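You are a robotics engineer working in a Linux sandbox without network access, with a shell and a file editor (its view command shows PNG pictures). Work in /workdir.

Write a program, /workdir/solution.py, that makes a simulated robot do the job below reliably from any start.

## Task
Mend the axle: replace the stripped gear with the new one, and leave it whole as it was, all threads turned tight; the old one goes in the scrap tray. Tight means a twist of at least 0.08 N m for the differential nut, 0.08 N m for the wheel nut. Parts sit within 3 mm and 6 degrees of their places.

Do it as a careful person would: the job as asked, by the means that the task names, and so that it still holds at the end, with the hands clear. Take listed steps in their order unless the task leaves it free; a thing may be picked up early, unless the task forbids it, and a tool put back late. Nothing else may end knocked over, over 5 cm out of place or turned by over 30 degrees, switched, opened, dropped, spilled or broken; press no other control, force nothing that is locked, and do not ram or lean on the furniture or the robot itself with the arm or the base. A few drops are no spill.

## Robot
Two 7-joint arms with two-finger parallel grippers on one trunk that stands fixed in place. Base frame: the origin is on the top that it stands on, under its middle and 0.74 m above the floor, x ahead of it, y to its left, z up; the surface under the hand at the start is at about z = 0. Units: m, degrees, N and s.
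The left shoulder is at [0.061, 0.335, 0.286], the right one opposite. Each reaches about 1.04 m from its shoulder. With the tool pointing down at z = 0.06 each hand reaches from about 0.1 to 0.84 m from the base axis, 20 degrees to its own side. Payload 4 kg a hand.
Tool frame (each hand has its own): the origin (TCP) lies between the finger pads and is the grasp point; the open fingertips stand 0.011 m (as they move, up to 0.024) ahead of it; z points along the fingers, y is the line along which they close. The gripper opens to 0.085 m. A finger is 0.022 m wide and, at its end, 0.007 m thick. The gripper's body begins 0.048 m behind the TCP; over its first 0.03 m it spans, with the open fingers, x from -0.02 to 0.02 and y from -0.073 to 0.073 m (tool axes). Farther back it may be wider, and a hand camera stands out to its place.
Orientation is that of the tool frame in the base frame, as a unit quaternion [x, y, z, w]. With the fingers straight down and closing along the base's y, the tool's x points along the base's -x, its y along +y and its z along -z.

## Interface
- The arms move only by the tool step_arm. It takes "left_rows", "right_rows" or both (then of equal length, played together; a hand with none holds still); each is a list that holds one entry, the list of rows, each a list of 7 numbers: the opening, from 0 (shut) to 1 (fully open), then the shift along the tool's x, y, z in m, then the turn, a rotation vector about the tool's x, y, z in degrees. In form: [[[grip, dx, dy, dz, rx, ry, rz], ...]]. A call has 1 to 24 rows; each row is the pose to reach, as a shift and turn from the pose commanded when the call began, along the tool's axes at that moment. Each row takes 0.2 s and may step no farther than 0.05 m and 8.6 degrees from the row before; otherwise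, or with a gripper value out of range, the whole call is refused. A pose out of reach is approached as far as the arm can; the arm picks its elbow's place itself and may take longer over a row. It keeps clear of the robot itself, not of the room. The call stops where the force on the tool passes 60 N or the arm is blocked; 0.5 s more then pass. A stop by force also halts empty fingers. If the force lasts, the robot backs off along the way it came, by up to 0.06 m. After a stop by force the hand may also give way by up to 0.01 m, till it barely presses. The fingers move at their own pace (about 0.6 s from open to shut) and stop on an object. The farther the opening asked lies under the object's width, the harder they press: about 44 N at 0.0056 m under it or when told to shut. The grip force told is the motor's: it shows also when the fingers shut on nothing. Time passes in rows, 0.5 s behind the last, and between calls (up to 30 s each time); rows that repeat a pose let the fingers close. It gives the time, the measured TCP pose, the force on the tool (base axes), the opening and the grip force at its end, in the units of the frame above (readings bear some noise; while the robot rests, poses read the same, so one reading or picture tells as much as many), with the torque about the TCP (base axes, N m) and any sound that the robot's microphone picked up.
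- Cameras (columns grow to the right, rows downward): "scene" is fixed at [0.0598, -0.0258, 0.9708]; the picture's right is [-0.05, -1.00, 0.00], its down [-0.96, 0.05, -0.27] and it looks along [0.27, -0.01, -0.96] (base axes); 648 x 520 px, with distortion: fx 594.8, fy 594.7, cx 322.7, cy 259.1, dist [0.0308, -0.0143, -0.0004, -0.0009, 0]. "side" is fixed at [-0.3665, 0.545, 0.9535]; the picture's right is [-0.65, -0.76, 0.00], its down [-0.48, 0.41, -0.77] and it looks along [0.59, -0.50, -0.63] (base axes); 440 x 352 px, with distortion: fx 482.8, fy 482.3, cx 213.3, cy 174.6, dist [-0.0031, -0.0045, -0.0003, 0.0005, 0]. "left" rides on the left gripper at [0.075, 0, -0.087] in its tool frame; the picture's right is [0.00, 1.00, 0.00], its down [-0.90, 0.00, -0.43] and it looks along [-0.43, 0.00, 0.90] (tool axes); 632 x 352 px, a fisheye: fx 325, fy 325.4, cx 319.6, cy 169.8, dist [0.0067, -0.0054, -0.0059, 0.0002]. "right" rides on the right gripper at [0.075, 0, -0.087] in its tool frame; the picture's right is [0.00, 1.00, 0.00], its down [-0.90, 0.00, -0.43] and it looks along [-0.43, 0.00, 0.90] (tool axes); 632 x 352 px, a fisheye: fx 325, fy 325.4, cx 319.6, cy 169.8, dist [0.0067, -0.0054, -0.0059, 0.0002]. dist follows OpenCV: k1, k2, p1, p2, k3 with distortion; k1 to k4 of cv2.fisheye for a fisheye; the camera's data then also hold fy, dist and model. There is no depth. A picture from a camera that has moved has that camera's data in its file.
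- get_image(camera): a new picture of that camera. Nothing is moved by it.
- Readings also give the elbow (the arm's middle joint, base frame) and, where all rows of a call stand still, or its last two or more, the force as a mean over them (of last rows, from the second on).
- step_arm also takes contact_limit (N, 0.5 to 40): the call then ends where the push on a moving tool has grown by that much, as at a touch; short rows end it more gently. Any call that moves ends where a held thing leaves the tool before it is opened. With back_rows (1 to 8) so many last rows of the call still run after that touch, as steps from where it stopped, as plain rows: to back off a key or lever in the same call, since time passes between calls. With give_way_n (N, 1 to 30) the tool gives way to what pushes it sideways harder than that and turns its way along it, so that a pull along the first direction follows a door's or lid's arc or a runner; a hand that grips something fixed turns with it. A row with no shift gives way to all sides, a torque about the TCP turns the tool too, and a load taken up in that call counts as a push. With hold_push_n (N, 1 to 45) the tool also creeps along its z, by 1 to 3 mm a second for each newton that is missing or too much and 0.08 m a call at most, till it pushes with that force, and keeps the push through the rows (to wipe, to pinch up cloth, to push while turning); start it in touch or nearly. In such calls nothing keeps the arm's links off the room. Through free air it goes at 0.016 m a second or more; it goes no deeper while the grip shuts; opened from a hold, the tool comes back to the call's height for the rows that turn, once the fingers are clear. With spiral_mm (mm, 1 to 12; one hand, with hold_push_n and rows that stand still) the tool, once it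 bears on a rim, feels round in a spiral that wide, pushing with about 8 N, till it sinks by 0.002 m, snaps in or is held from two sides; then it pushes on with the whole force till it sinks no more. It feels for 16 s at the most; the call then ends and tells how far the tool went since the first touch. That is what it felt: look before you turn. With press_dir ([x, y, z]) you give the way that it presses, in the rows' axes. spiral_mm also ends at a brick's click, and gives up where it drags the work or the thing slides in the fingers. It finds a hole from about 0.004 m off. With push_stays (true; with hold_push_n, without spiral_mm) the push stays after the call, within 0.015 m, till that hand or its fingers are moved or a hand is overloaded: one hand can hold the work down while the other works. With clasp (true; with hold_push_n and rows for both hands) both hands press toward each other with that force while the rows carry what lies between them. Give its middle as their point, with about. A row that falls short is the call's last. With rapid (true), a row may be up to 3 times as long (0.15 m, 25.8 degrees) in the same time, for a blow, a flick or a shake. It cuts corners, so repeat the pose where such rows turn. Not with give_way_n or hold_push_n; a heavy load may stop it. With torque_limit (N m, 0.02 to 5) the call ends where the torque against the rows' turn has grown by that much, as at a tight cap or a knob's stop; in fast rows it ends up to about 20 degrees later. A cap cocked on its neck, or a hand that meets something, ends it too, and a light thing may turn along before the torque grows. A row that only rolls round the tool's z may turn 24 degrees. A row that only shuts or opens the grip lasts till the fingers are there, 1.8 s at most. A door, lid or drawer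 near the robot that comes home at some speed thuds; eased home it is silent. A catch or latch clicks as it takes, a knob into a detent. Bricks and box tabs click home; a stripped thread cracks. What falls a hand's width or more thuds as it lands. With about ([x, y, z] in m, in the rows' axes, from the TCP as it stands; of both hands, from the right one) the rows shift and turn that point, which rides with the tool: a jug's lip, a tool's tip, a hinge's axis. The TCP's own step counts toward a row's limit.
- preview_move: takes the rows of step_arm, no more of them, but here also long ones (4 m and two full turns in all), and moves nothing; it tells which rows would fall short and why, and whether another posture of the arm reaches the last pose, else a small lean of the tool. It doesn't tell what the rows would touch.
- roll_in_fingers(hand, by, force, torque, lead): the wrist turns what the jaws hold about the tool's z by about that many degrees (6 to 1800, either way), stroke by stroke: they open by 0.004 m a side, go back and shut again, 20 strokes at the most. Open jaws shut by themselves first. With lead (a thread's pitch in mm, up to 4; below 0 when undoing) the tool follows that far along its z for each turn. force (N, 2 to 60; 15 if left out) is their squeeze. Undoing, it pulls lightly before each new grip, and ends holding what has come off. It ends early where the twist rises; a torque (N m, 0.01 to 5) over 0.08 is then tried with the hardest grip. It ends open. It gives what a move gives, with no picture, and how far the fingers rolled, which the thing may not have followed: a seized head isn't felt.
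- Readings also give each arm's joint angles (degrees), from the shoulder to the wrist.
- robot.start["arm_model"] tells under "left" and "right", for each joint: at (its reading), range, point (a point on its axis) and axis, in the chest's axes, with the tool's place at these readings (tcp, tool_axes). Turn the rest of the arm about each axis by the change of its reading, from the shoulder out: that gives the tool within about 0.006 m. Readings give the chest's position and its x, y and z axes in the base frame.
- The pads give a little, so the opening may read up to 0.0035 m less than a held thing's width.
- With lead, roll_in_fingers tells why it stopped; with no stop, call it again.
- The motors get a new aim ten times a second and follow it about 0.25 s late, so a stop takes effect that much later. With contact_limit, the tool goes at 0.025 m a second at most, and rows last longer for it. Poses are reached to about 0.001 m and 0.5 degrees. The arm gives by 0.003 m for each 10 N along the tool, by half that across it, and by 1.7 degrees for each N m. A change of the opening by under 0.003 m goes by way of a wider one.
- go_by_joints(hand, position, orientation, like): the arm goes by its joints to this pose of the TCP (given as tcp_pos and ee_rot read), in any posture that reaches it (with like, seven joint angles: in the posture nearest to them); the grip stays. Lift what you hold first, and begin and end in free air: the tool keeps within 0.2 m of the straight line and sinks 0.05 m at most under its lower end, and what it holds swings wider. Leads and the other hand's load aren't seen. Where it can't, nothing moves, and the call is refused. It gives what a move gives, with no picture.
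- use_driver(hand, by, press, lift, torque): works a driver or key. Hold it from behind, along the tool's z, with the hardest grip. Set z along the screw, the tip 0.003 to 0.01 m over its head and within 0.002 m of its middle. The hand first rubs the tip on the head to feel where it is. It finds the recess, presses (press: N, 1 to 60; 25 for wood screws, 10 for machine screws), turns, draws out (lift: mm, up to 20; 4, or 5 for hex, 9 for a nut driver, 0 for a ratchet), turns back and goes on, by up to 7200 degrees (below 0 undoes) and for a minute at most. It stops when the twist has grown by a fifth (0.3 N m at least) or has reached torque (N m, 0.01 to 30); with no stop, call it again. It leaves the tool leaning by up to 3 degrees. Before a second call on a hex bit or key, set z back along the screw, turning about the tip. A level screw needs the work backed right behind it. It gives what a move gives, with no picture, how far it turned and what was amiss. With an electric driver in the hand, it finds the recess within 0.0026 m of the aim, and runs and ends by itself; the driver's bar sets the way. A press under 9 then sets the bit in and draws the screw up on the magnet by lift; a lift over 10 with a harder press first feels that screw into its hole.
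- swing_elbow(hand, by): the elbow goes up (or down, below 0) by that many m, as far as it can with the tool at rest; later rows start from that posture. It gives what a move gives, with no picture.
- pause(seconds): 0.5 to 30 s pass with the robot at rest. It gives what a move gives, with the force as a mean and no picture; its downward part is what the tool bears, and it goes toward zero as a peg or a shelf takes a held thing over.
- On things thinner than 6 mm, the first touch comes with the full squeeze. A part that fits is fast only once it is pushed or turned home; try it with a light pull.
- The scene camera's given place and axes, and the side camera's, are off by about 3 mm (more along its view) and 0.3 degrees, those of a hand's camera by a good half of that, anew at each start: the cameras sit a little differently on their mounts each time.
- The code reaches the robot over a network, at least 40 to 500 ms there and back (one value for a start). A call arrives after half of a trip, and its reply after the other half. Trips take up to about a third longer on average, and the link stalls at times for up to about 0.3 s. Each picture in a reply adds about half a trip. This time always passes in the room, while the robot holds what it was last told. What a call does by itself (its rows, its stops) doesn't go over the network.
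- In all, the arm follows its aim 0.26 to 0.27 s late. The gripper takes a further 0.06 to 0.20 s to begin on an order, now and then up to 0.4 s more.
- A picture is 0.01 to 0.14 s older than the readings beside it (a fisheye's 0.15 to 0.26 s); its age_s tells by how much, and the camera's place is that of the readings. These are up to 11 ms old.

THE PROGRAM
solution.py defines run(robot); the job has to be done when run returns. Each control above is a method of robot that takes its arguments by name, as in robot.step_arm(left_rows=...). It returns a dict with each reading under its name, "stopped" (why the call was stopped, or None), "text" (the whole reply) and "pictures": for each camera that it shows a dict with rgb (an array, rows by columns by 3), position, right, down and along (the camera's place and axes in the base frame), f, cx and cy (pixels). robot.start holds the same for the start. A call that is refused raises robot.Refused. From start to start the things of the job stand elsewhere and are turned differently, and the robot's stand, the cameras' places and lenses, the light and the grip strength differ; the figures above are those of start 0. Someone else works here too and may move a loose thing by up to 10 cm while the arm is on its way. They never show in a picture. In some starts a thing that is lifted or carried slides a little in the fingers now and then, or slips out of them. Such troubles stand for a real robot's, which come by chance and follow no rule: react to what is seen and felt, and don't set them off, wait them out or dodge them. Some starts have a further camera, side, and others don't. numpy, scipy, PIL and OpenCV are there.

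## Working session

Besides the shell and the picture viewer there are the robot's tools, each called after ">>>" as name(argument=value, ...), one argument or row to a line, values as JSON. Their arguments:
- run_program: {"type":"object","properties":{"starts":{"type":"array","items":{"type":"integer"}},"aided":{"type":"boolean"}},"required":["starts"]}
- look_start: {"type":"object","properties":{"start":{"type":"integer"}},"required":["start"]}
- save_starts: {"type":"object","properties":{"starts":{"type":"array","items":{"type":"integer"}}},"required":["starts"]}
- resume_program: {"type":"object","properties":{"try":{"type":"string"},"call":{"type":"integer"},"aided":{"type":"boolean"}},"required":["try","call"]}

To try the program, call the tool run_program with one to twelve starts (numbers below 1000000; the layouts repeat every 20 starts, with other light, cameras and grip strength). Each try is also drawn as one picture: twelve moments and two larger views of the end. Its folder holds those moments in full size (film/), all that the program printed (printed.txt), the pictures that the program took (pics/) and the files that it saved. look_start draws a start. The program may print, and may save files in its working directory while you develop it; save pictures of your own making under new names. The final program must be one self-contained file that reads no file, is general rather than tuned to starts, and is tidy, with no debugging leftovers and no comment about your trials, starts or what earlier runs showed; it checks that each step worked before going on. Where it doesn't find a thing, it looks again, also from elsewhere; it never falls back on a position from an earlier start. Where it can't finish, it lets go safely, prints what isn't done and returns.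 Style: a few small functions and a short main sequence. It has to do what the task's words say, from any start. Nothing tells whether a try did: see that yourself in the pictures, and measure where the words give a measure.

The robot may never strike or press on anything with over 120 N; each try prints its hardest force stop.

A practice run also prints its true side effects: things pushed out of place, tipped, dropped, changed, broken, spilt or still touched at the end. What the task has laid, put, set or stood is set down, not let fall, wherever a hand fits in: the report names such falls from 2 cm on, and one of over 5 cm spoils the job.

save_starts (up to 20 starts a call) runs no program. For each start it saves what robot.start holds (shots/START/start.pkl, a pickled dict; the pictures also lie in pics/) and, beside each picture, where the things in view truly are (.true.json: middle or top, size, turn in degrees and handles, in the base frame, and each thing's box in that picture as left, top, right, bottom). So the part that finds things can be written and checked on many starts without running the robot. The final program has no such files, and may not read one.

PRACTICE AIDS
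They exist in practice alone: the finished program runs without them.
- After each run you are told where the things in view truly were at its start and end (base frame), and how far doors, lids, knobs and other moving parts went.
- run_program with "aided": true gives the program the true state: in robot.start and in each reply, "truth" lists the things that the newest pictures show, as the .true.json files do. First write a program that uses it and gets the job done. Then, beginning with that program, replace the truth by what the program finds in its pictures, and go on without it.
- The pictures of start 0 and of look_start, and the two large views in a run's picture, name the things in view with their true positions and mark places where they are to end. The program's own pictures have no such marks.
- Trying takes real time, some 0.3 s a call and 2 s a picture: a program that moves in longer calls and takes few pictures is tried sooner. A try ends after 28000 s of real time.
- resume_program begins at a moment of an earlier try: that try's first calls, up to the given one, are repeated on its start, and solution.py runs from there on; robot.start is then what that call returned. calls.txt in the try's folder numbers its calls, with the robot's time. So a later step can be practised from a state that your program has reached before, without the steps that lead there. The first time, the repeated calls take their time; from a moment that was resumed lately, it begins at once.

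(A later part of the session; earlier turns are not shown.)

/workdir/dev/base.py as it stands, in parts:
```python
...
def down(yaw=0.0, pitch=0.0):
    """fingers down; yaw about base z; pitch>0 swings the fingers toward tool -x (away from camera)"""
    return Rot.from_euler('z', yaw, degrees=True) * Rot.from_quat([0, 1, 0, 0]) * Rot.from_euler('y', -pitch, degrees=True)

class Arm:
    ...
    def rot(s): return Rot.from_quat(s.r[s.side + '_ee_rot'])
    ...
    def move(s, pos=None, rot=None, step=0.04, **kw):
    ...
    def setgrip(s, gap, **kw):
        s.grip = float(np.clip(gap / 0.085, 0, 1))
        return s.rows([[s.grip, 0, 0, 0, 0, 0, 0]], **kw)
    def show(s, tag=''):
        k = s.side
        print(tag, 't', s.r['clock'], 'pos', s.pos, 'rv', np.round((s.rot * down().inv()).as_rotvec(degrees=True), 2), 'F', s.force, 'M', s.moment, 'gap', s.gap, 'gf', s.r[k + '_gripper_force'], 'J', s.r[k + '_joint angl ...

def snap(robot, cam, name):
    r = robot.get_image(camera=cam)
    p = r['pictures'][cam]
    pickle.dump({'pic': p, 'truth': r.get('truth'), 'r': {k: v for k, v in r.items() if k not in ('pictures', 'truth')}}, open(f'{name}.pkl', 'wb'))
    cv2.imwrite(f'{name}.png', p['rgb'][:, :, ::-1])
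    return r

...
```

```bash
cd /workdir; ls runs/002_start0 runs/002_start0/*/ | head -80; cat runs/002_start0/calls.txt; head -40 runs/002_start0/printed.txt; cd runs/002_start0; python3 -c "
import cv2,numpy as np
f=lambda n:cv2.resize(cv2.imread(n+'.png')[::-1,::-1],None,fx=1.5,fy=1.5,interpolation=cv2.INTER_CUBIC)
cv2.imwrite('/tmp/a.png',np.vstack([np.hstack([f('leaf0'),f('leaf1')]),np.hstack([f('leaf2'),f('leaf3')])]))
cv2.imwrite('/tmp/b.png',np.vstack([np.hstack([f('top0'),f('top90')]),np.hstack([f('side0'),f('gear0')])]))
"
```

```text
runs/002_start0:
calls.txt
film
film.png
gear0.pkl
gear0.png
leaf0.pkl
leaf0.png
leaf1.pkl
leaf1.png
leaf2.pkl
leaf2.png
leaf3.pkl
leaf3.png
pics
printed.txt
side0.pkl
side0.png
solution.py
top0.pkl
top0.png
top90.pkl
top90.png

runs/002_start0/film/:
00_0s.png
01_6s.png
02_6s.png
03_11s.png
04_11s.png
05_19s.png
06_19s.png
07_24s.png
08_24s.png
09_30s.png
10_30s.png
11_30s.png

runs/002_start0/pics/:
000_left.json
000_left.png
000_right.json
000_right.png
000_scene.json
000_scene.png
000_side.json
000_side.png
005_right.json
005_right.png
007_right.json
007_right.png
010_right.json
010_right.png
012_right.json
012_right.png
016_right.json
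016_right.png
018_right.json
018_right.png
022_right.json
022_right.png
025_left.json
025_left.png
1 1.6 s step_arm
2 2.9 s step_arm
3 6.2 s step_arm
4 6.2 s get_image
5 8.7 s step_arm
6 8.7 s get_image
7 11.3 s step_arm
8 11.4 s get_image
9 13.8 s step_arm
10 13.9 s get_image
11 15.7 s step_arm
12 18.5 s step_arm
13 18.6 s get_image
14 22.4 s step_arm
15 22.6 s get_image
16 24.3 s step_arm
17 25.2 s step_arm
18 25.2 s get_image
19 26.2 s step_arm
20 28.3 s step_arm
21 28.4 s get_image
22 30.0 s step_arm
 t 1.6 pos [ 0.3307 -0.2502  0.2991] rv [ 0.   -0.11  0.  ] F [-0.7 -0.8  0. ] M [0.03 0.03 0.02] gap 0.0852 gf 0.1 J [-47.2, -2.0, -60.3, 109.1, -1.8, 71.9, 167.5] stop None
clock: 1.6
left_tcp_pos: [0.35, 0.1379, 0.3955]
left_ee_rot: [0.0, 1.0, 0.0, 0.0]
left_force: [-0.1, 0.2, -0.1]
left_moment: [0.05, 0.0, 0.01]
left_finger_gap: 0.0851
left_gripper_force: 0.0
left_joint angles: [7.4, 6.1, -29.5, 84.7, 3.0, 90.0, 143.3]
left_elbow: [0.1026, 0.3339, 0.7023]
right_tcp_pos: [0.3307, -0.2502, 0.2991]
right_ee_rot: [0.0, 1.0, 0.0, 0.001]
right_force: [-0.7, -0.8, 0.0]
right_moment: [0.03, 0.03, 0.02]
right_finger_gap: 0.0852
right_gripper_force: 0.1
right_joint angles: [-47.2, -2.0, -60.3, 109.1, -1.8, 71.9, 167.5]
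right_elbow: [0.0408, -0.3217, 0.7036]
right joints allow a turn about the tool's z of: [360.0, 0.0]
chest position: [0.0001, 0.0, 0.2857]
chest axes: [[1.0, 0.0, 0.0], [0.0, 1.0, 0.0], [0.0, 0.0, 1.0]]
dict_keys(['stopped', 'text', 'clock', 'left_tcp_pos', 'left_ee_rot', 'left_force', 'left_moment', 'left_finger_gap', 'left_gripper_force', 'left_joint angles', 'left_elbow', 'right_tcp_pos', 'right_ee_rot', 'right_force', 'right_moment', 'right_finger_gap', 'right_gripper_force', 'right_joint angles', 'right_elbow', "right joints allow a turn about the tool's z of", 'chest position', 'chest axes', 'truth', 'pictures']) dict_keys([])
 t 2.9 pos [0.3289 0.2516 0.2984] rv [-0.23  0.    0.11] F [-0.7  0.5  0.1] M [-0.02 -0.04  0.01] gap 0.0851 gf 0.0 J [-4.6, -2.2, -19.5, 110.2, -0.9, 71.8, 165.4] stop None
leaf t 6.2 pos [0.5005 0.0592 0.2711] rv [  0.   -25.07   0.23] F [ 0.1  0.  -0.2] M [0.03 0.02 0.03] gap 0.0852 gf 0.0 J [25.8, 35.5, -44.8, 79.8, 50.7, 68.6, 100.4] stop None
leaf t 8.7 pos [ 0.4972 -0.1283  0.2686] rv [ -0.23 -24.71  -0.12] F [ 0.2 -0.1  0.3] M [0.   0.05 0.02] gap 0.0852 gf 0.1 J [-5.4, 19.2, -50.3, 104.1, 41.0, 50.9, 115.9] stop None
leaf t 11.3 pos [0.4653 0.0598 0.1531] rv [  0.35 -24.96   0.12] F [-0.2 -0.4  0.1] M [0.   0.02 0.06] gap 0.0852 gf 0.0 J [30.3, 40.4, -39.3, 95.0, 60.4, 54.8, 82.1] stop None
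leaf t 13.8 pos [ 0.4561 -0.1287  0.1497] rv [ -0.23 -25.29  -0.23] F [ 0.   1.1 -0.5] M [-0.01 -0.02  0.  ] gap 0.0852 gf 0.1 J [8.4, 25.2, -38.0, 122.0, 65.0, 35.4, 84.3] stop None
 t 15.7 pos [ 0.2828 -0.2002  0.2484] rv [0.34 0.   0.34] F [ 0.4  0.3 -0.7] M [0.01 0.03 0.02] gap 0.0852 gf 0.0 J [-57.5, 14.3, -99.1, 119.4, 15.6, 63.6, 131.5] stop None
 t 18.5 pos [ 0.2805 -0.0142  0.1605] rv [-0.34  0.34 -0.11] F [ 0.7 -1.2  0.3] M [-0.02  0.03  0.  ] gap 0.0852 gf 0.1 J [15.7, 33.5, -57.5, 108.9, 33.6, 57.0, 91.5] stop None
 t 22.4 pos [ 0.2848 -0.0076  0.1611] rv [-0.13 -0.25 89.84] F [ 0.5 -0.4 -0.4] M [-0.01  0.02 -0.01] gap 0.0852 gf 0.3 J [8.7, 47.9, -79.0, 107.8, 50.9, 70.1, 164.6] stop None
 t 24.3 pos [ 0.2825 -0.1471  0.1901] rv [-0.38 -0.76 90.65] F [ 0.2 -0.1 -0.5] M [ 0.03  0.02 -0.03] gap 0.0852 gf 0.0 J [-18.0, 52.8, -104.4, 122.8, 52.1, 80.8, 164.0] stop stopped in row 5 (right hand): the arm was blocked (forearm on something outside); the commanded pose is now the measured one
side t 25.2 pos [ 0.2829 -0.1406  0.1872] rv [ 0.25 -2.29 90.64] F [ 0.   0.2 -0.6] M [-0.01  0.02 -0.02] gap 0.0852 gf 0.0 J [-18.0, 53.0, -104.5, 123.6, 53.4, 79.2, 163.2] stop stopped in row 2 (right hand): the arm was blocked (forearm on something outside); the commanded pose is now the measured one
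 t 26.2 pos [ 0.2795 -0.1416  0.193 ] rv [-0.   -2.43 91.93] F [-0.2  0.  -0.2] M [0.01 0.01 0.02] gap 0.0852 gf 0.2 J [-17.9, 52.8, -105.9, 123.5, 52.7, 80.3, 163.7] stop stopped in row 2 (right hand): the arm was blocked (forearm on something outside); the commanded pose is now the measured one
 t 28.3 pos [0.2966 0.154  0.0669] rv [0.   0.11 0.  ] F [ 0.2  1.1 -0.5] M [-0.02  0.04  0.01] gap 0.0851 gf 0.1 J [22.0, 26.4, -18.6, 132.5, 20.6, 23.7, 122.2] stop None
 t 30.0 pos [0.2985 0.1548 0.2521] rv [ 0.   -0.11  0.11] F [ 1.  -0.2 -0.4] M [-0.03  0.03  0.02] gap 0.0851 gf 0.4 J [6.9, 3.5, -30.7, 114.4, 2.2, 62.5, 141.4] stop None
```

View /tmp/a.png

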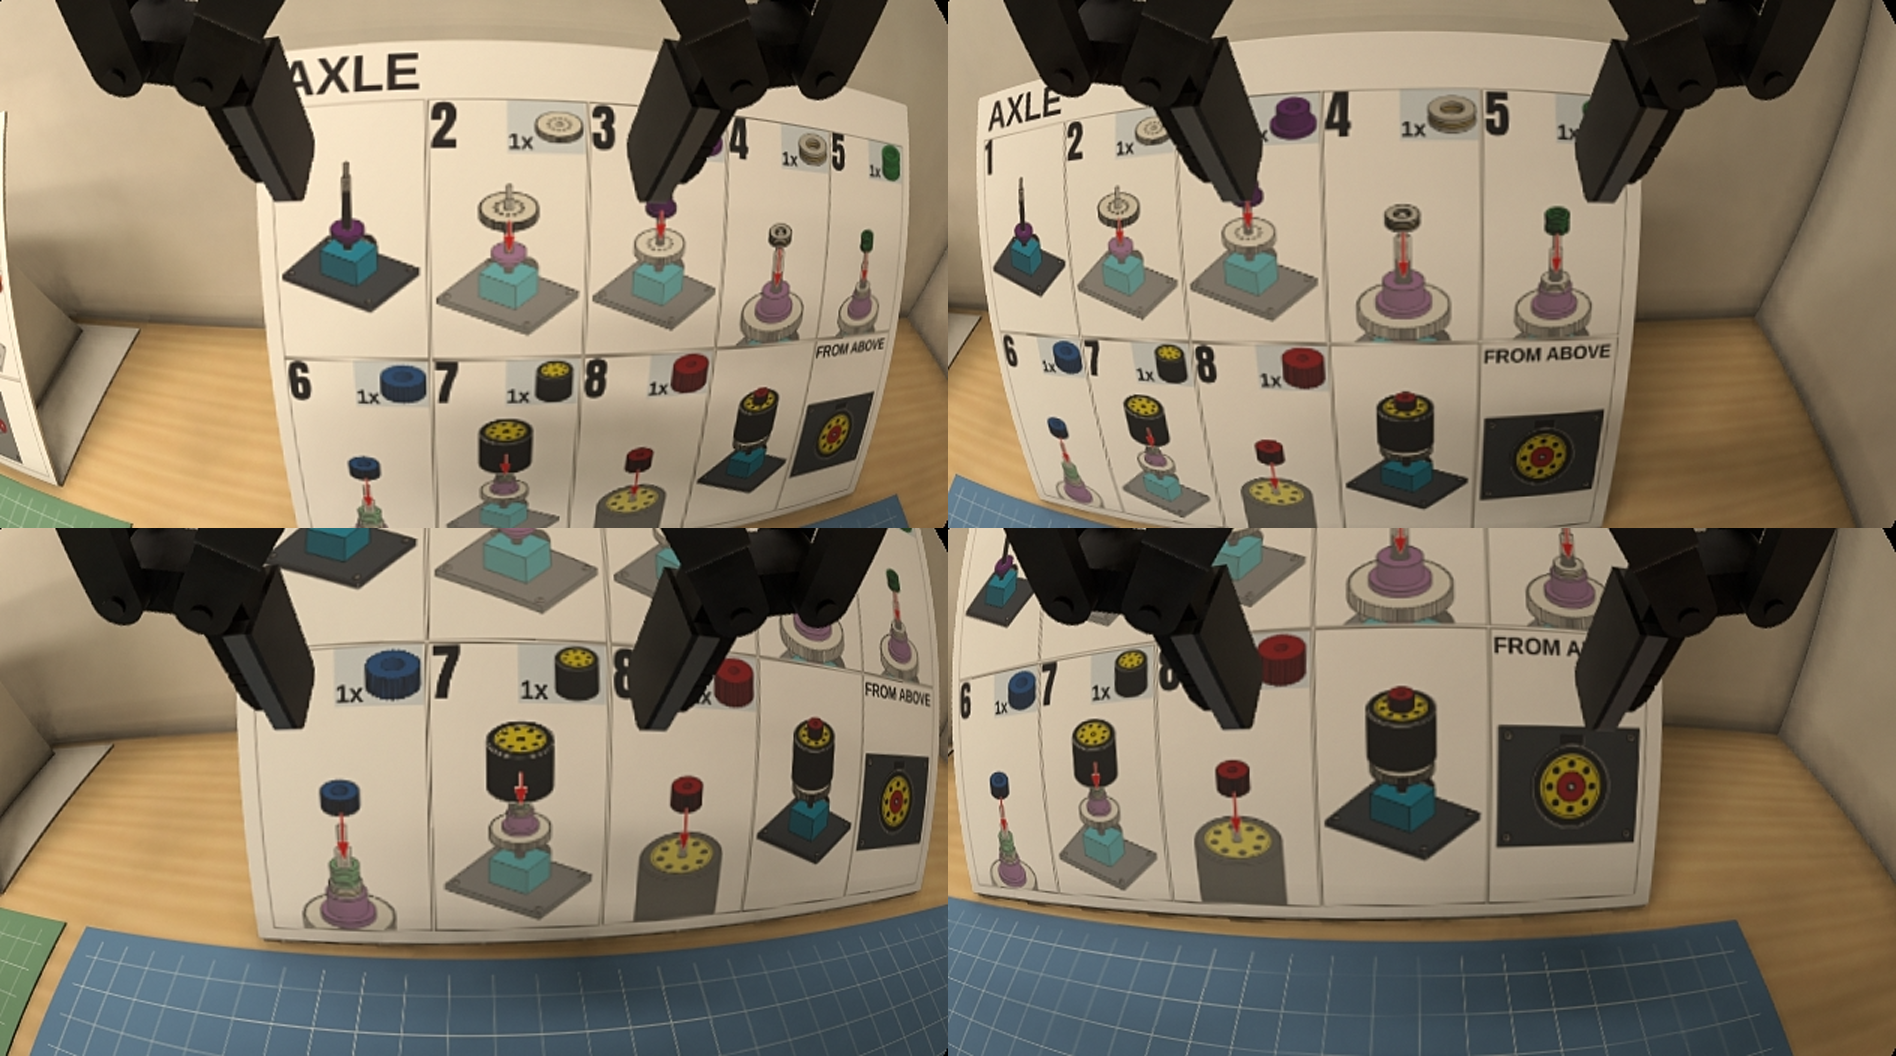

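View /tmp/b.png

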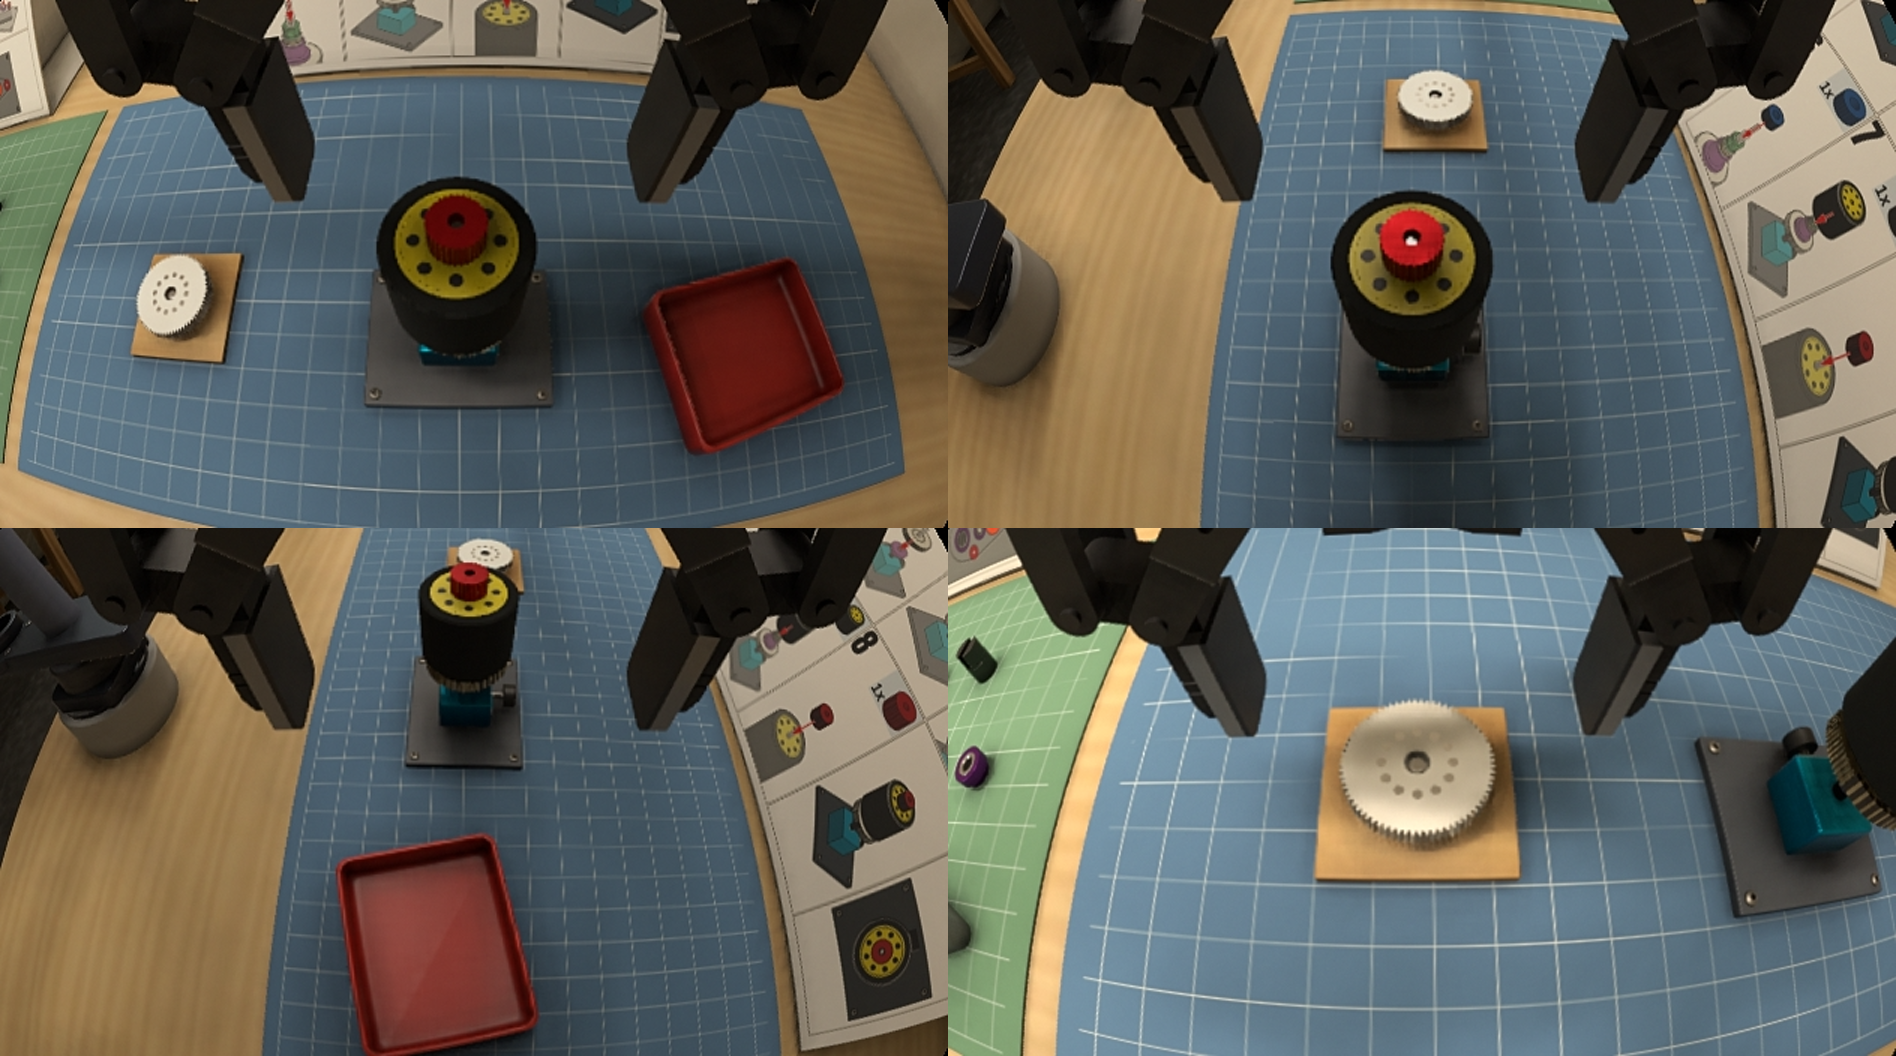

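View /workdir/runs/002_start0/film.png

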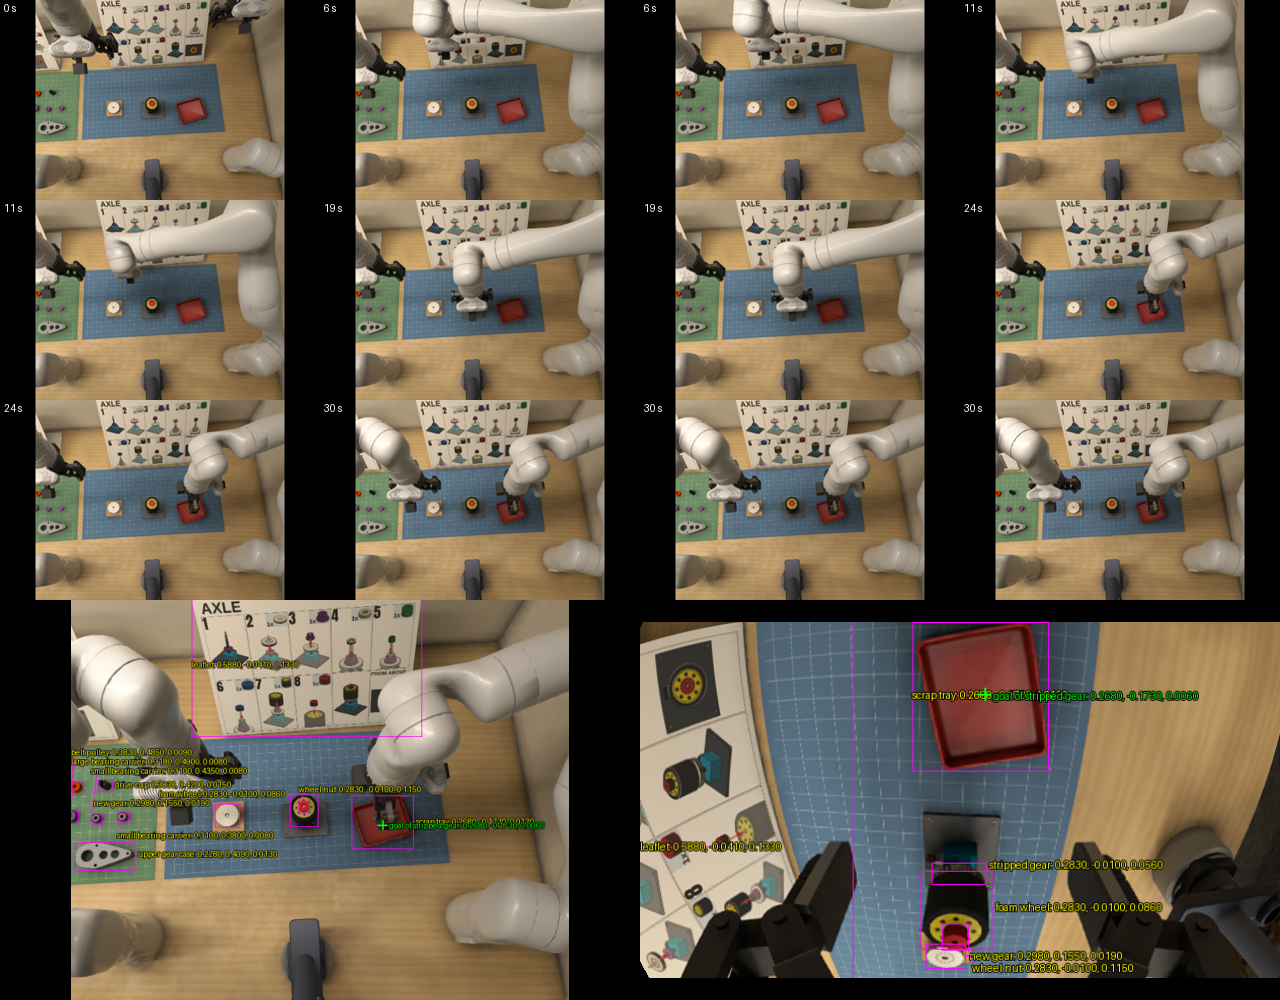

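```bash
cd /workdir; cat >> dev/base.py <<'EOF'

def settle(A, pos, rot, tol=0.0002, n=6, verbose=False):
    A.move(pos, rot)
    for i in range(n):
        e = np.linalg.norm(A.pos - pos); a = np.degrees((A.rot.inv() * rot).magnitude())
        if verbose: print('   settle', i, np.round((A.pos - pos) * 1e3, 1), np.round((A.rot * rot.inv()).as_rotvec(degrees=True), 2))
        if e < tol and a < 0.2: break
        A.move(pos, rot)

def truth(r, skip=('leaflet', 'scrap tray', 'carrier', 'drive cup', 'pulley', 'case')):
    for t in r.get('truth') or []:
        if not any(k in t['name'] for k in skip): print('     ', {k: v for k, v in t.items() if k != 'box'})

def tail(r):
    print('   TEXT:', [l for l in r['text'].split('\n') if not l.startswith(('left_', 'right_', 'chest', 'clock'))])
EOF
cat dev/base.py > solution.py; cat >> solution.py <<'EOF'

def run(robot):
    L, R = Arm(robot, 'left'), Arm(robot, 'right')
    ax = np.array([0.283, -0.01, 0])
    Z = np.array([0, 0, 1.0])
    R.move([0.40, -0.33, 0.33], down(0)); R.show()
    settle(L, np.array([0.38, 0.08, 0.06]), down(0), verbose=True); L.show()
    for g in (0.085, 0.06, 0.04, 0.02, 0.005):
        L.setgrip(g)
        L.move([0.38, 0.08, 0.032], down(0))
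        L.move([0.38, 0.08, 0.005], down(0), step=0.002, contact_limit=3); L.show('touch')
        tail(L.r)
        L.r = robot.pause(seconds=0.5); L.show('pause')
        L.move([0.38, 0.08, 0.04], down(0))
    L.move([0.38, 0.08, 0.17], down(0))
    L.setgrip(0.04)
    settle(L, ax + Z * 0.16, down(0), verbose=True); L.show()
    truth(snap(robot, 'left', 'a0'))
    settle(L, ax + Z * 0.135, down(0), verbose=True); L.show()
    L.setgrip(0.016); L.show('grip')
    L.r = robot.pause(seconds=0.5); L.show('pause')
    snap(robot, 'left', 'a1')
    for k in range(3):
        L.r = robot.roll_in_fingers(hand='left', by=-360, force=40, lead=-1.0); L.show('roll'); tail(L.r)
        truth(snap(robot, 'left', f'a2{k}'))
EOF
```

```text
(no output)
```

>>> run_program(
  starts=[0],
  aided=true,
)

```text
start 0: the program ran to its end; ended at 172 s after 59 calls; force stops 0; side effects: none; picture: runs/003_start0/film.png
truly, at the start (base frame, m): new gear middle [0.298, 0.155, 0.019], turned -90.0 degrees; foam wheel middle [0.283, -0.01, 0.086], turned -90.0 degrees; wheel nut middle [0.283, -0.01, 0.115], turned -90.0 degrees; stripped gear middle [0.283, -0.01, 0.056], turned -90.0 degrees; scrap tray top [0.268, -0.173, 0.006], turned 103.0 degrees; leaflet middle [0.588, -0.041, 0.133], turned -89.0 degrees; scrap tray middle [0.268, -0.173, 0.013], turned -77.0 degrees
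truly, at the end (base frame, m): new gear middle [0.298, 0.155, 0.019], turned -90.0 degrees; foam wheel middle [0.283, -0.01, 0.086], turned -90.0 degrees; wheel nut middle [0.283, -0.01, 0.117], turned -91.0 degrees; stripped gear middle [0.283, -0.01, 0.056], turned -90.0 degrees; scrap tray top [0.268, -0.173, 0.006], turned 103.0 degrees; scrap tray middle [0.268, -0.173, 0.013], turned -77.0 degrees; leaflet middle [0.588, -0.041, 0.133], turned -89.0 degrees; small bearing carrier middle [0.31, 0.38, 0.008], turned -90.0 degrees; upper gear case middle [0.228, 0.409, 0.013], turned -90.0 degrees
08.5, 18.8, 47.0, 105.1] stop None
roll t 89.1 pos [ 0.2836 -0.0099  0.1353] rv [ -0.72  -0.   179.2 ] F [0.2 0.7 0. ] M [ 0.   -0.01  0.01] gap 0.0294 gf 0.0 J [65.3, 25.6, 11.7, 109.3, -6.6, 45.5, -49.3] stop None
   TEXT: ['fingers rolled: -360.0', 'strokes: 4']
      {'name': 'new gear', 'centre': [0.298, 0.155, 0.019], 'size': [0.049, 0.049, 0.008], 'yaw': -90.0, 'tilt': 0, 'foot_top_z': [0.015, 0.023]}
      {'name': 'foam wheel', 'centre': [0.283, -0.01, 0.086], 'size': [0.054, 0.054, 0.044], 'yaw': -90.0, 'tilt': 0, 'foot_top_z': [0.064, 0.108]}
      {'name': 'wheel nut', 'centre': [0.283, -0.01, 0.115], 'size': [0.02, 0.02, 0.012], 'yaw': -90.0, 'tilt': 0, 'foot_top_z': [0.109, 0.121]}
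      {'name': 'stripped gear', 'centre': [0.283, -0.01, 0.056], 'size': [0.049, 0.049, 0.008], 'yaw': -90.0, 'tilt': 0, 'foot_top_z': [0.052, 0.06]}
roll t 130.6 pos [ 0.2835 -0.0099  0.1358] rv [ -0.89  -0.18 178.97] F [-0.3 -0.3  0.5] M [0.01 0.01 0.02] gap 0.0294 gf 0.0 J [70.5, 25.9, 18.6, 109.5, -10.4, 46.0, -45.4] stop None
   TEXT: ['fingers rolled: -360.0', 'strokes: 4']
      {'name': 'new gear', 'centre': [0.298, 0.155, 0.019], 'size': [0.049, 0.049, 0.008], 'yaw': -90.0, 'tilt': 0, 'foot_top_z': [0.015, 0.023]}
      {'name': 'foam wheel', 'centre': [0.283, -0.01, 0.086], 'size': [0.054, 0.054, 0.044], 'yaw': -90.0, 'tilt': 0, 'foot_top_z': [0.064, 0.108]}
      {'name': 'wheel nut', 'centre': [0.283, -0.01, 0.116], 'size': [0.02, 0.02, 0.012], 'yaw': -91.0, 'tilt': 0, 'foot_top_z': [0.11, 0.122]}
      {'name': 'stripped gear', 'centre': [0.283, -0.01, 0.056], 'size': [0.049, 0.049, 0.008], 'yaw': -90.0, 'tilt': 0, 'foot_top_z': [0.052, 0.06]}
roll t 171.5 pos [ 0.2833 -0.0101  0.136 ] rv [ -1.25  -0.36 178.73] F [ 0.2 -0.8  0.5] M [ 0.02  0.02 -0.01] gap 0.0294 gf 0.1 J [70.0, 25.8, 17.7, 109.5, -9.5, 45.9, -46.1] stop None
   TEXT: ['fingers rolled: -360.0', 'strokes: 4']
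      {'name': 'new gear', 'centre': [0.298, 0.155, 0.019], 'size': [0.049, 0.049, 0.008], 'yaw': -90.0, 'tilt': 0, 'foot_top_z': [0.015, 0.023]}
      {'name': 'foam wheel', 'centre': [0.283, -0.01, 0.086], 'size': [0.054, 0.054, 0.044], 'yaw': -90.0, 'tilt': 0, 'foot_top_z': [0.064, 0.108]}
      {'name': 'wheel nut', 'centre': [0.283, -0.01, 0.117], 'size': [0.02, 0.02, 0.012], 'yaw': -91.0, 'tilt': 0, 'foot_top_z': [0.111, 0.123]}
      {'name': 'stripped gear', 'centre': [0.283, -0.01, 0.056], 'size': [0.049, 0.049, 0.008], 'yaw': -90.0, 'tilt': 0, 'foot_top_z': [0.052, 0.06]}
```

```bash
cd /workdir; d=$(ls -d runs/* | tail -1); cat $d/printed.txt; tail -8 $d/calls.txt
```

```text
 t 1.2 pos [ 0.3996 -0.3291  0.3296] rv [ 0.   -0.23  0.11] F [0.3 0.4 0.6] M [ 0.04 -0.01 -0.01] gap 0.0852 gf 0.1 J [-50.9, 10.0, -59.3, 96.6, 8.8, 78.3, 170.3] stop None
   settle 0 [-0.7  1.7 -1.9] [0.11 0.23 0.11]
   settle 1 [ 0.3 -0.4  0.5] [0.   0.   0.11]
   settle 2 [ 0.3 -0.2  0.5] [0. 0. 0.]
   settle 3 [ 0.3 -0.2  0.5] [0. 0. 0.]
   settle 4 [-0.8 -0.4  0.3] [0. 0. 0.]
   settle 5 [ 0.4 -0.3  0.6] [0.   0.   0.11]
 t 8.3 pos [0.3804 0.0806 0.0601] rv [ 0.    0.   -0.46] F [ 0.   1.1 -0.5] M [-0.01 -0.02  0.  ] gap 0.0851 gf 0.1 J [23.0, 36.3, -21.0, 112.6, 21.8, 34.9, 122.2] stop None
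touch t 12.8 pos [0.3803 0.0789 0.0128] rv [0.   0.   0.11] F [0.5 0.6 0.5] M [-0.03 -0.01  0.01] gap 0.0851 gf 0.1 J [25.9, 42.1, -17.3, 113.8, 25.3, 27.7, 118.4] stop stopped in row 12 (left hand): the force on the tool changed by as much as was asked; the commanded pose now lies on the row's line, as far along as the tool got
   TEXT: ["left joints allow a turn about the tool's z of: [100.0, -360.0]", "stopped in row 12 (left hand): the force on the tool changed by as much as was asked; the commanded pose now lies on the row's line, as far along as the tool got"]
pause t 13.9 pos [0.3804 0.0789 0.0128] rv [0. 0. 0.] F [-1.1  0.5 -0.2] M [-0.01 -0.07  0.03] gap 0.0851 gf 0.0 J [25.9, 42.1, -17.3, 113.8, 25.3, 27.7, 118.4] stop None
touch t 18.8 pos [0.3804 0.0804 0.0208] rv [0.   0.   0.11] F [ 0.5 -0.9 -0.1] M [0.03 0.06 0.  ] gap 0.0604 gf 0.2 J [25.0, 41.1, -18.3, 113.8, 25.3, 28.9, 118.5] stop stopped in row 8 (left hand): the force on the tool changed by as much as was asked; the commanded pose now lies on the row's line, as far along as the tool got
   TEXT: ["left joints allow a turn about the tool's z of: [90.0, -360.0]", "stopped in row 8 (left hand): the force on the tool changed by as much as was asked; the commanded pose now lies on the row's line, as far along as the tool got"]
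pause t 19.9 pos [0.3805 0.0805 0.0208] rv [0.   0.   0.11] F [0.  0.  0.2] M [0.03 0.01 0.01] gap 0.0604 gf 0.2 J [25.0, 41.1, -18.3, 113.8, 25.3, 28.9, 118.4] stop None
touch t 24.4 pos [0.3802 0.0794 0.0246] rv [0.   0.23 0.  ] F [-0.7 -0.4  1.3] M [0.03 0.03 0.  ] gap 0.0405 gf 0.2 J [24.4, 40.8, -19.2, 113.5, 25.3, 29.8, 118.5] stop stopped in row 6 (left hand): the force on the tool changed by as much as was asked; the commanded pose now lies on the row's line, as far along as the tool got
   TEXT: ["left joints allow a turn about the tool's z of: [90.0, -360.0]", "stopped in row 6 (left hand): the force on the tool changed by as much as was asked; the commanded pose now lies on the row's line, as far along as the tool got"]
pause t 25.5 pos [0.3804 0.0794 0.0246] rv [-0.11  0.23  0.  ] F [-1.2  0.1 -0.1] M [0.02 0.01 0.01] gap 0.0405 gf 0.3 J [24.3, 40.8, -19.2, 113.5, 25.3, 29.8, 118.6] stop None
touch t 29.6 pos [0.3806 0.0792 0.0264] rv [0.11 0.11 0.23] F [-0.4 -0.3  0.3] M [0.   0.02 0.02] gap 0.0207 gf 0.1 J [24.3, 40.7, -19.5, 113.3, 25.5, 30.3, 118.1] stop stopped in row 5 (left hand): the force on the tool changed by as much as was asked; the commanded pose now lies on the row's line, as far along as the tool got
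   TEXT: ["left joints allow a turn about the tool's z of: [90.0, -360.0]", "stopped in row 5 (left hand): the force on the tool changed by as much as was asked; the commanded pose now lies on the row's line, as far along as the tool got"]
pause t 30.7 pos [0.3806 0.0792 0.0264] rv [0.11 0.11 0.23] F [ 0.   0.4 -0.2] M [-0.02  0.01  0.02] gap 0.0207 gf 0.2 J [24.3, 40.7, -19.5, 113.3, 25.5, 30.4, 118.1] stop None
touch t 34.9 pos [0.38   0.0808 0.0263] rv [0.11 0.   0.11] F [ 0.3 -0.2  0.8] M [ 0.01  0.   -0.03] gap 0.0046 gf 0.1 J [24.1, 40.6, -19.6, 113.7, 26.0, 29.9, 117.7] stop stopped in row 5 (left hand): the force on the tool changed by as much as was asked; the commanded pose now lies on the row's line, as far along as the tool got
   TEXT: ["left joints allow a turn about the tool's z of: [90.0, -360.0]", "stopped in row 5 (left hand): the force on the tool changed by as much as was asked; the commanded pose now lies on the row's line, as far along as the tool got"]
pause t 36.0 pos [0.38   0.0808 0.0263] rv [ 0.   -0.11  0.11] F [-0.4 -0.4 -0.5] M [0.01 0.01 0.03] gap 0.0046 gf 0.0 J [24.1, 40.6, -19.6, 113.8, 26.0, 29.9, 117.7] stop None
   settle 0 [-1.3 -0.8 -0.8] [0.11 0.11 0.11]
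   settle 1 [ 0.8 -0.2  0.6] [0.11 0.23 0.11]
   settle 2 [-0.2  1.  -0.6] [ 0.11 -0.46 -0.34]
   settle 3 [ 0.  -0.1 -0.4] [-0.46  0.23  0.11]
   settle 4 [-0.2 -0.2  0.2] [0.11 0.11 0.11]
   settle 5 [ 0.9 -0.3  0.3] [0.11 0.11 0.11]
 t 45.4 pos [ 0.2832 -0.0101  0.1593] rv [ 0.11 -0.34 -0.34] F [ 0.5 -0.5  0. ] M [0.   0.02 0.03] gap 0.0394 gf 0.0 J [35.2, 26.7, -30.1, 106.2, 17.2, 51.4, 106.9] stop None
      {'name': 'new gear', 'centre': [0.298, 0.155, 0.019], 'size': [0.049, 0.049, 0.008], 'yaw': -90.0, 'tilt': 0, 'foot_top_z': [0.015, 0.023]}
      {'name': 'foam wheel', 'centre': [0.283, -0.01, 0.086], 'size': [0.054, 0.054, 0.044], 'yaw': -90.0, 'tilt': 0, 'foot_top_z': [0.064, 0.108]}
      {'name': 'wheel nut', 'centre': [0.283, -0.01, 0.115], 'size': [0.02, 0.02, 0.012], 'yaw': -90.0, 'tilt': 0, 'foot_top_z': [0.109, 0.121]}
      {'name': 'stripped gear', 'centre': [0.283, -0.01, 0.056], 'size': [0.049, 0.049, 0.008], 'yaw': -90.0, 'tilt': 0, 'foot_top_z': [0.052, 0.06]}
   settle 0 [-0.8  0.7  0.7] [0.23 0.23 0.11]
   settle 1 [-0.3 -0.6 -0.5] [-0.34 -0.34  0.11]
   settle 2 [ 1.1  0.7 -0.6] [0.11 0.11 0.11]
   settle 3 [-0.6 -0.6  0.4] [0.11 0.11 0.  ]
   settle 4 [-0.1  0.5  0.7] [-0.34  0.11 -0.34]
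   settle 5 [ 0.5 -0.5 -0.6] [ 0.23 -0.23  0.11]
 t 51.6 pos [ 0.2825 -0.0096  0.134 ] rv [ 0.11 -0.23  0.11] F [-0.8 -0.9  0.4] M [ 0.02 -0.01 -0.01] gap 0.0394 gf 0.0 J [36.1, 29.1, -29.0, 108.2, 18.9, 47.5, 104.9] stop None
grip t 52.6 pos [ 0.2824 -0.0098  0.1341] rv [-0.23 -0.23  0.11] F [-0.8  0.1  0.4] M [ 0.07 -0.07 -0.05] gap 0.0197 gf 20.7 J [35.9, 28.9, -29.1, 108.5, 18.8, 47.0, 105.1] stop None
pause t 53.7 pos [ 0.2824 -0.0098  0.1341] rv [-0.23 -0.23  0.11] F [ 0.7 -0.8  0.4] M [0.06 0.01 0.  ] gap 0.0197 gf 20.8 J [35.9, 29.0, -29.1, 108.5, 18.8, 47.0, 105.1] stop None
roll t 89.1 pos [ 0.2836 -0.0099  0.1353] rv [ -0.72  -0.   179.2 ] F [0.2 0.7 0. ] M [ 0.   -0.01  0.01] gap 0.0294 gf 0.0 J [65.3, 25.6, 11.7, 109.3, -6.6, 45.5, -49.3] stop None
   TEXT: ['fingers rolled: -360.0', 'strokes: 4']
      {'name': 'new gear', 'centre': [0.298, 0.155, 0.019], 'size': [0.049, 0.049, 0.008], 'yaw': -90.0, 'tilt': 0, 'foot_top_z': [0.015, 0.023]}
      {'name': 'foam wheel', 'centre': [0.283, -0.01, 0.086], 'size': [0.054, 0.054, 0.044], 'yaw': -90.0, 'tilt': 0, 'foot_top_z': [0.064, 0.108]}
      {'name': 'wheel nut', 'centre': [0.283, -0.01, 0.115], 'size': [0.02, 0.02, 0.012], 'yaw': -90.0, 'tilt': 0, 'foot_top_z': [0.109, 0.121]}
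      {'name': 'stripped gear', 'centre': [0.283, -0.01, 0.056], 'size': [0.049, 0.049, 0.008], 'yaw': -90.0, 'tilt': 0, 'foot_top_z': [0.052, 0.06]}
roll t 130.6 pos [ 0.2835 -0.0099  0.1358] rv [ -0.89  -0.18 178.97] F [-0.3 -0.3  0.5] M [0.01 0.01 0.02] gap 0.0294 gf 0.0 J [70.5, 25.9, 18.6, 109.5, -10.4, 46.0, -45.4] stop None
   TEXT: ['fingers rolled: -360.0', 'strokes: 4']
      {'name': 'new gear', 'centre': [0.298, 0.155, 0.019], 'size': [0.049, 0.049, 0.008], 'yaw': -90.0, 'tilt': 0, 'foot_top_z': [0.015, 0.023]}
      {'name': 'foam wheel', 'centre': [0.283, -0.01, 0.086], 'size': [0.054, 0.054, 0.044], 'yaw': -90.0, 'tilt': 0, 'foot_top_z': [0.064, 0.108]}
      {'name': 'wheel nut', 'centre': [0.283, -0.01, 0.116], 'size': [0.02, 0.02, 0.012], 'yaw': -91.0, 'tilt': 0, 'foot_top_z': [0.11, 0.122]}
      {'name': 'stripped gear', 'centre': [0.283, -0.01, 0.056], 'size': [0.049, 0.049, 0.008], 'yaw': -90.0, 'tilt': 0, 'foot_top_z': [0.052, 0.06]}
roll t 171.5 pos [ 0.2833 -0.0101  0.136 ] rv [ -1.25  -0.36 178.73] F [ 0.2 -0.8  0.5] M [ 0.02  0.02 -0.01] gap 0.0294 gf 0.1 J [70.0, 25.8, 17.7, 109.5, -9.5, 45.9, -46.1] stop None
   TEXT: ['fingers rolled: -360.0', 'strokes: 4']
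      {'name': 'new gear', 'centre': [0.298, 0.155, 0.019], 'size': [0.049, 0.049, 0.008], 'yaw': -90.0, 'tilt': 0, 'foot_top_z': [0.015, 0.023]}
      {'name': 'foam wheel', 'centre': [0.283, -0.01, 0.086], 'size': [0.054, 0.054, 0.044], 'yaw': -90.0, 'tilt': 0, 'foot_top_z': [0.064, 0.108]}
      {'name': 'wheel nut', 'centre': [0.283, -0.01, 0.117], 'size': [0.02, 0.02, 0.012], 'yaw': -91.0, 'tilt': 0, 'foot_top_z': [0.111, 0.123]}
      {'name': 'stripped gear', 'centre': [0.283, -0.01, 0.056], 'size': [0.049, 0.049, 0.008], 'yaw': -90.0, 'tilt': 0, 'foot_top_z': [0.052, 0.06]}
52 53.7 s pause
53 53.7 s get_image
54 89.1 s roll_in_fingers
55 89.2 s get_image
56 130.6 s roll_in_fingers
57 130.7 s get_image
58 171.5 s roll_in_fingers
59 171.6 s get_image
```

```bash
cd /workdir; cat > dev/mont.py <<'EOF'
import sys, cv2, numpy as np, glob, os
# usage: mont.py out cols scale crop(x0,y0,x1,y1|-) files...
out, cols, sc, crop = sys.argv[1], int(sys.argv[2]), float(sys.argv[3]), sys.argv[4]
ims = []
for f in sys.argv[5:]:
    im = cv2.imread(f)
    if im is None: continue
    if im.shape[:2] == (352, 632): im = im[::-1, ::-1]
    if crop != '-':
        x0, y0, x1, y1 = map(int, crop.split(',')); im = im[y0:y1, x0:x1]
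    im = cv2.resize(im, None, fx=sc, fy=sc, interpolation=cv2.INTER_CUBIC if sc > 1 else cv2.INTER_AREA)
    g = float(os.environ.get('GAMMA', 1))
    if g != 1: im = (255 * (im / 255.) ** g).astype(np.uint8)
    cv2.putText(im, os.path.basename(f)[:-4], (3, 14), 0, 0.5, (0, 255, 255), 1)
    ims.append(im)
h = max(i.shape[0] for i in ims); w = max(i.shape[1] for i in ims)
ims = [cv2.copyMakeBorder(i, 0, h - i.shape[0], 0, w - i.shape[1], 0) for i in ims]
while len(ims) % cols: ims.append(np.zeros_like(ims[0]))
cv2.imwrite(out, np.vstack([np.hstack(ims[i:i + cols]) for i in range(0, len(ims), cols)]))
EOF
d=runs/003_start0; ls -l --time-style=full-iso $d | head; python3 dev/mont.py /tmp/a.png 4 1.6 196,20,436,260 $d/a0.png $d/a1.png $d/a20.png $d/a22.png
```

```text
total 6172
-rw-r--r-- 1 agent agent  669084 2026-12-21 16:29:28.778783881 +0000 a0.pkl
-rw-r--r-- 1 agent agent  339617 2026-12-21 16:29:28.798783881 +0000 a0.png
-rw-r--r-- 1 agent agent  669213 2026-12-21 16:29:40.367968312 +0000 a1.pkl
-rw-r--r-- 1 agent agent  325189 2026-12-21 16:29:40.426783768 +0000 a1.png
-rw-r--r-- 1 agent agent  669213 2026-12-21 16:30:20.772907035 +0000 a20.pkl
-rw-r--r-- 1 agent agent  324236 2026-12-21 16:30:20.794783375 +0000 a20.png
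-rw-r--r-- 1 agent agent  669213 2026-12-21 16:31:03.942697229 +0000 a21.pkl
-rw-r--r-- 1 agent agent  323825 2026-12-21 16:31:03.962782956 +0000 a21.png
-rw-r--r-- 1 agent agent  669213 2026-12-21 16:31:44.794657475 +0000 a22.pkl
```

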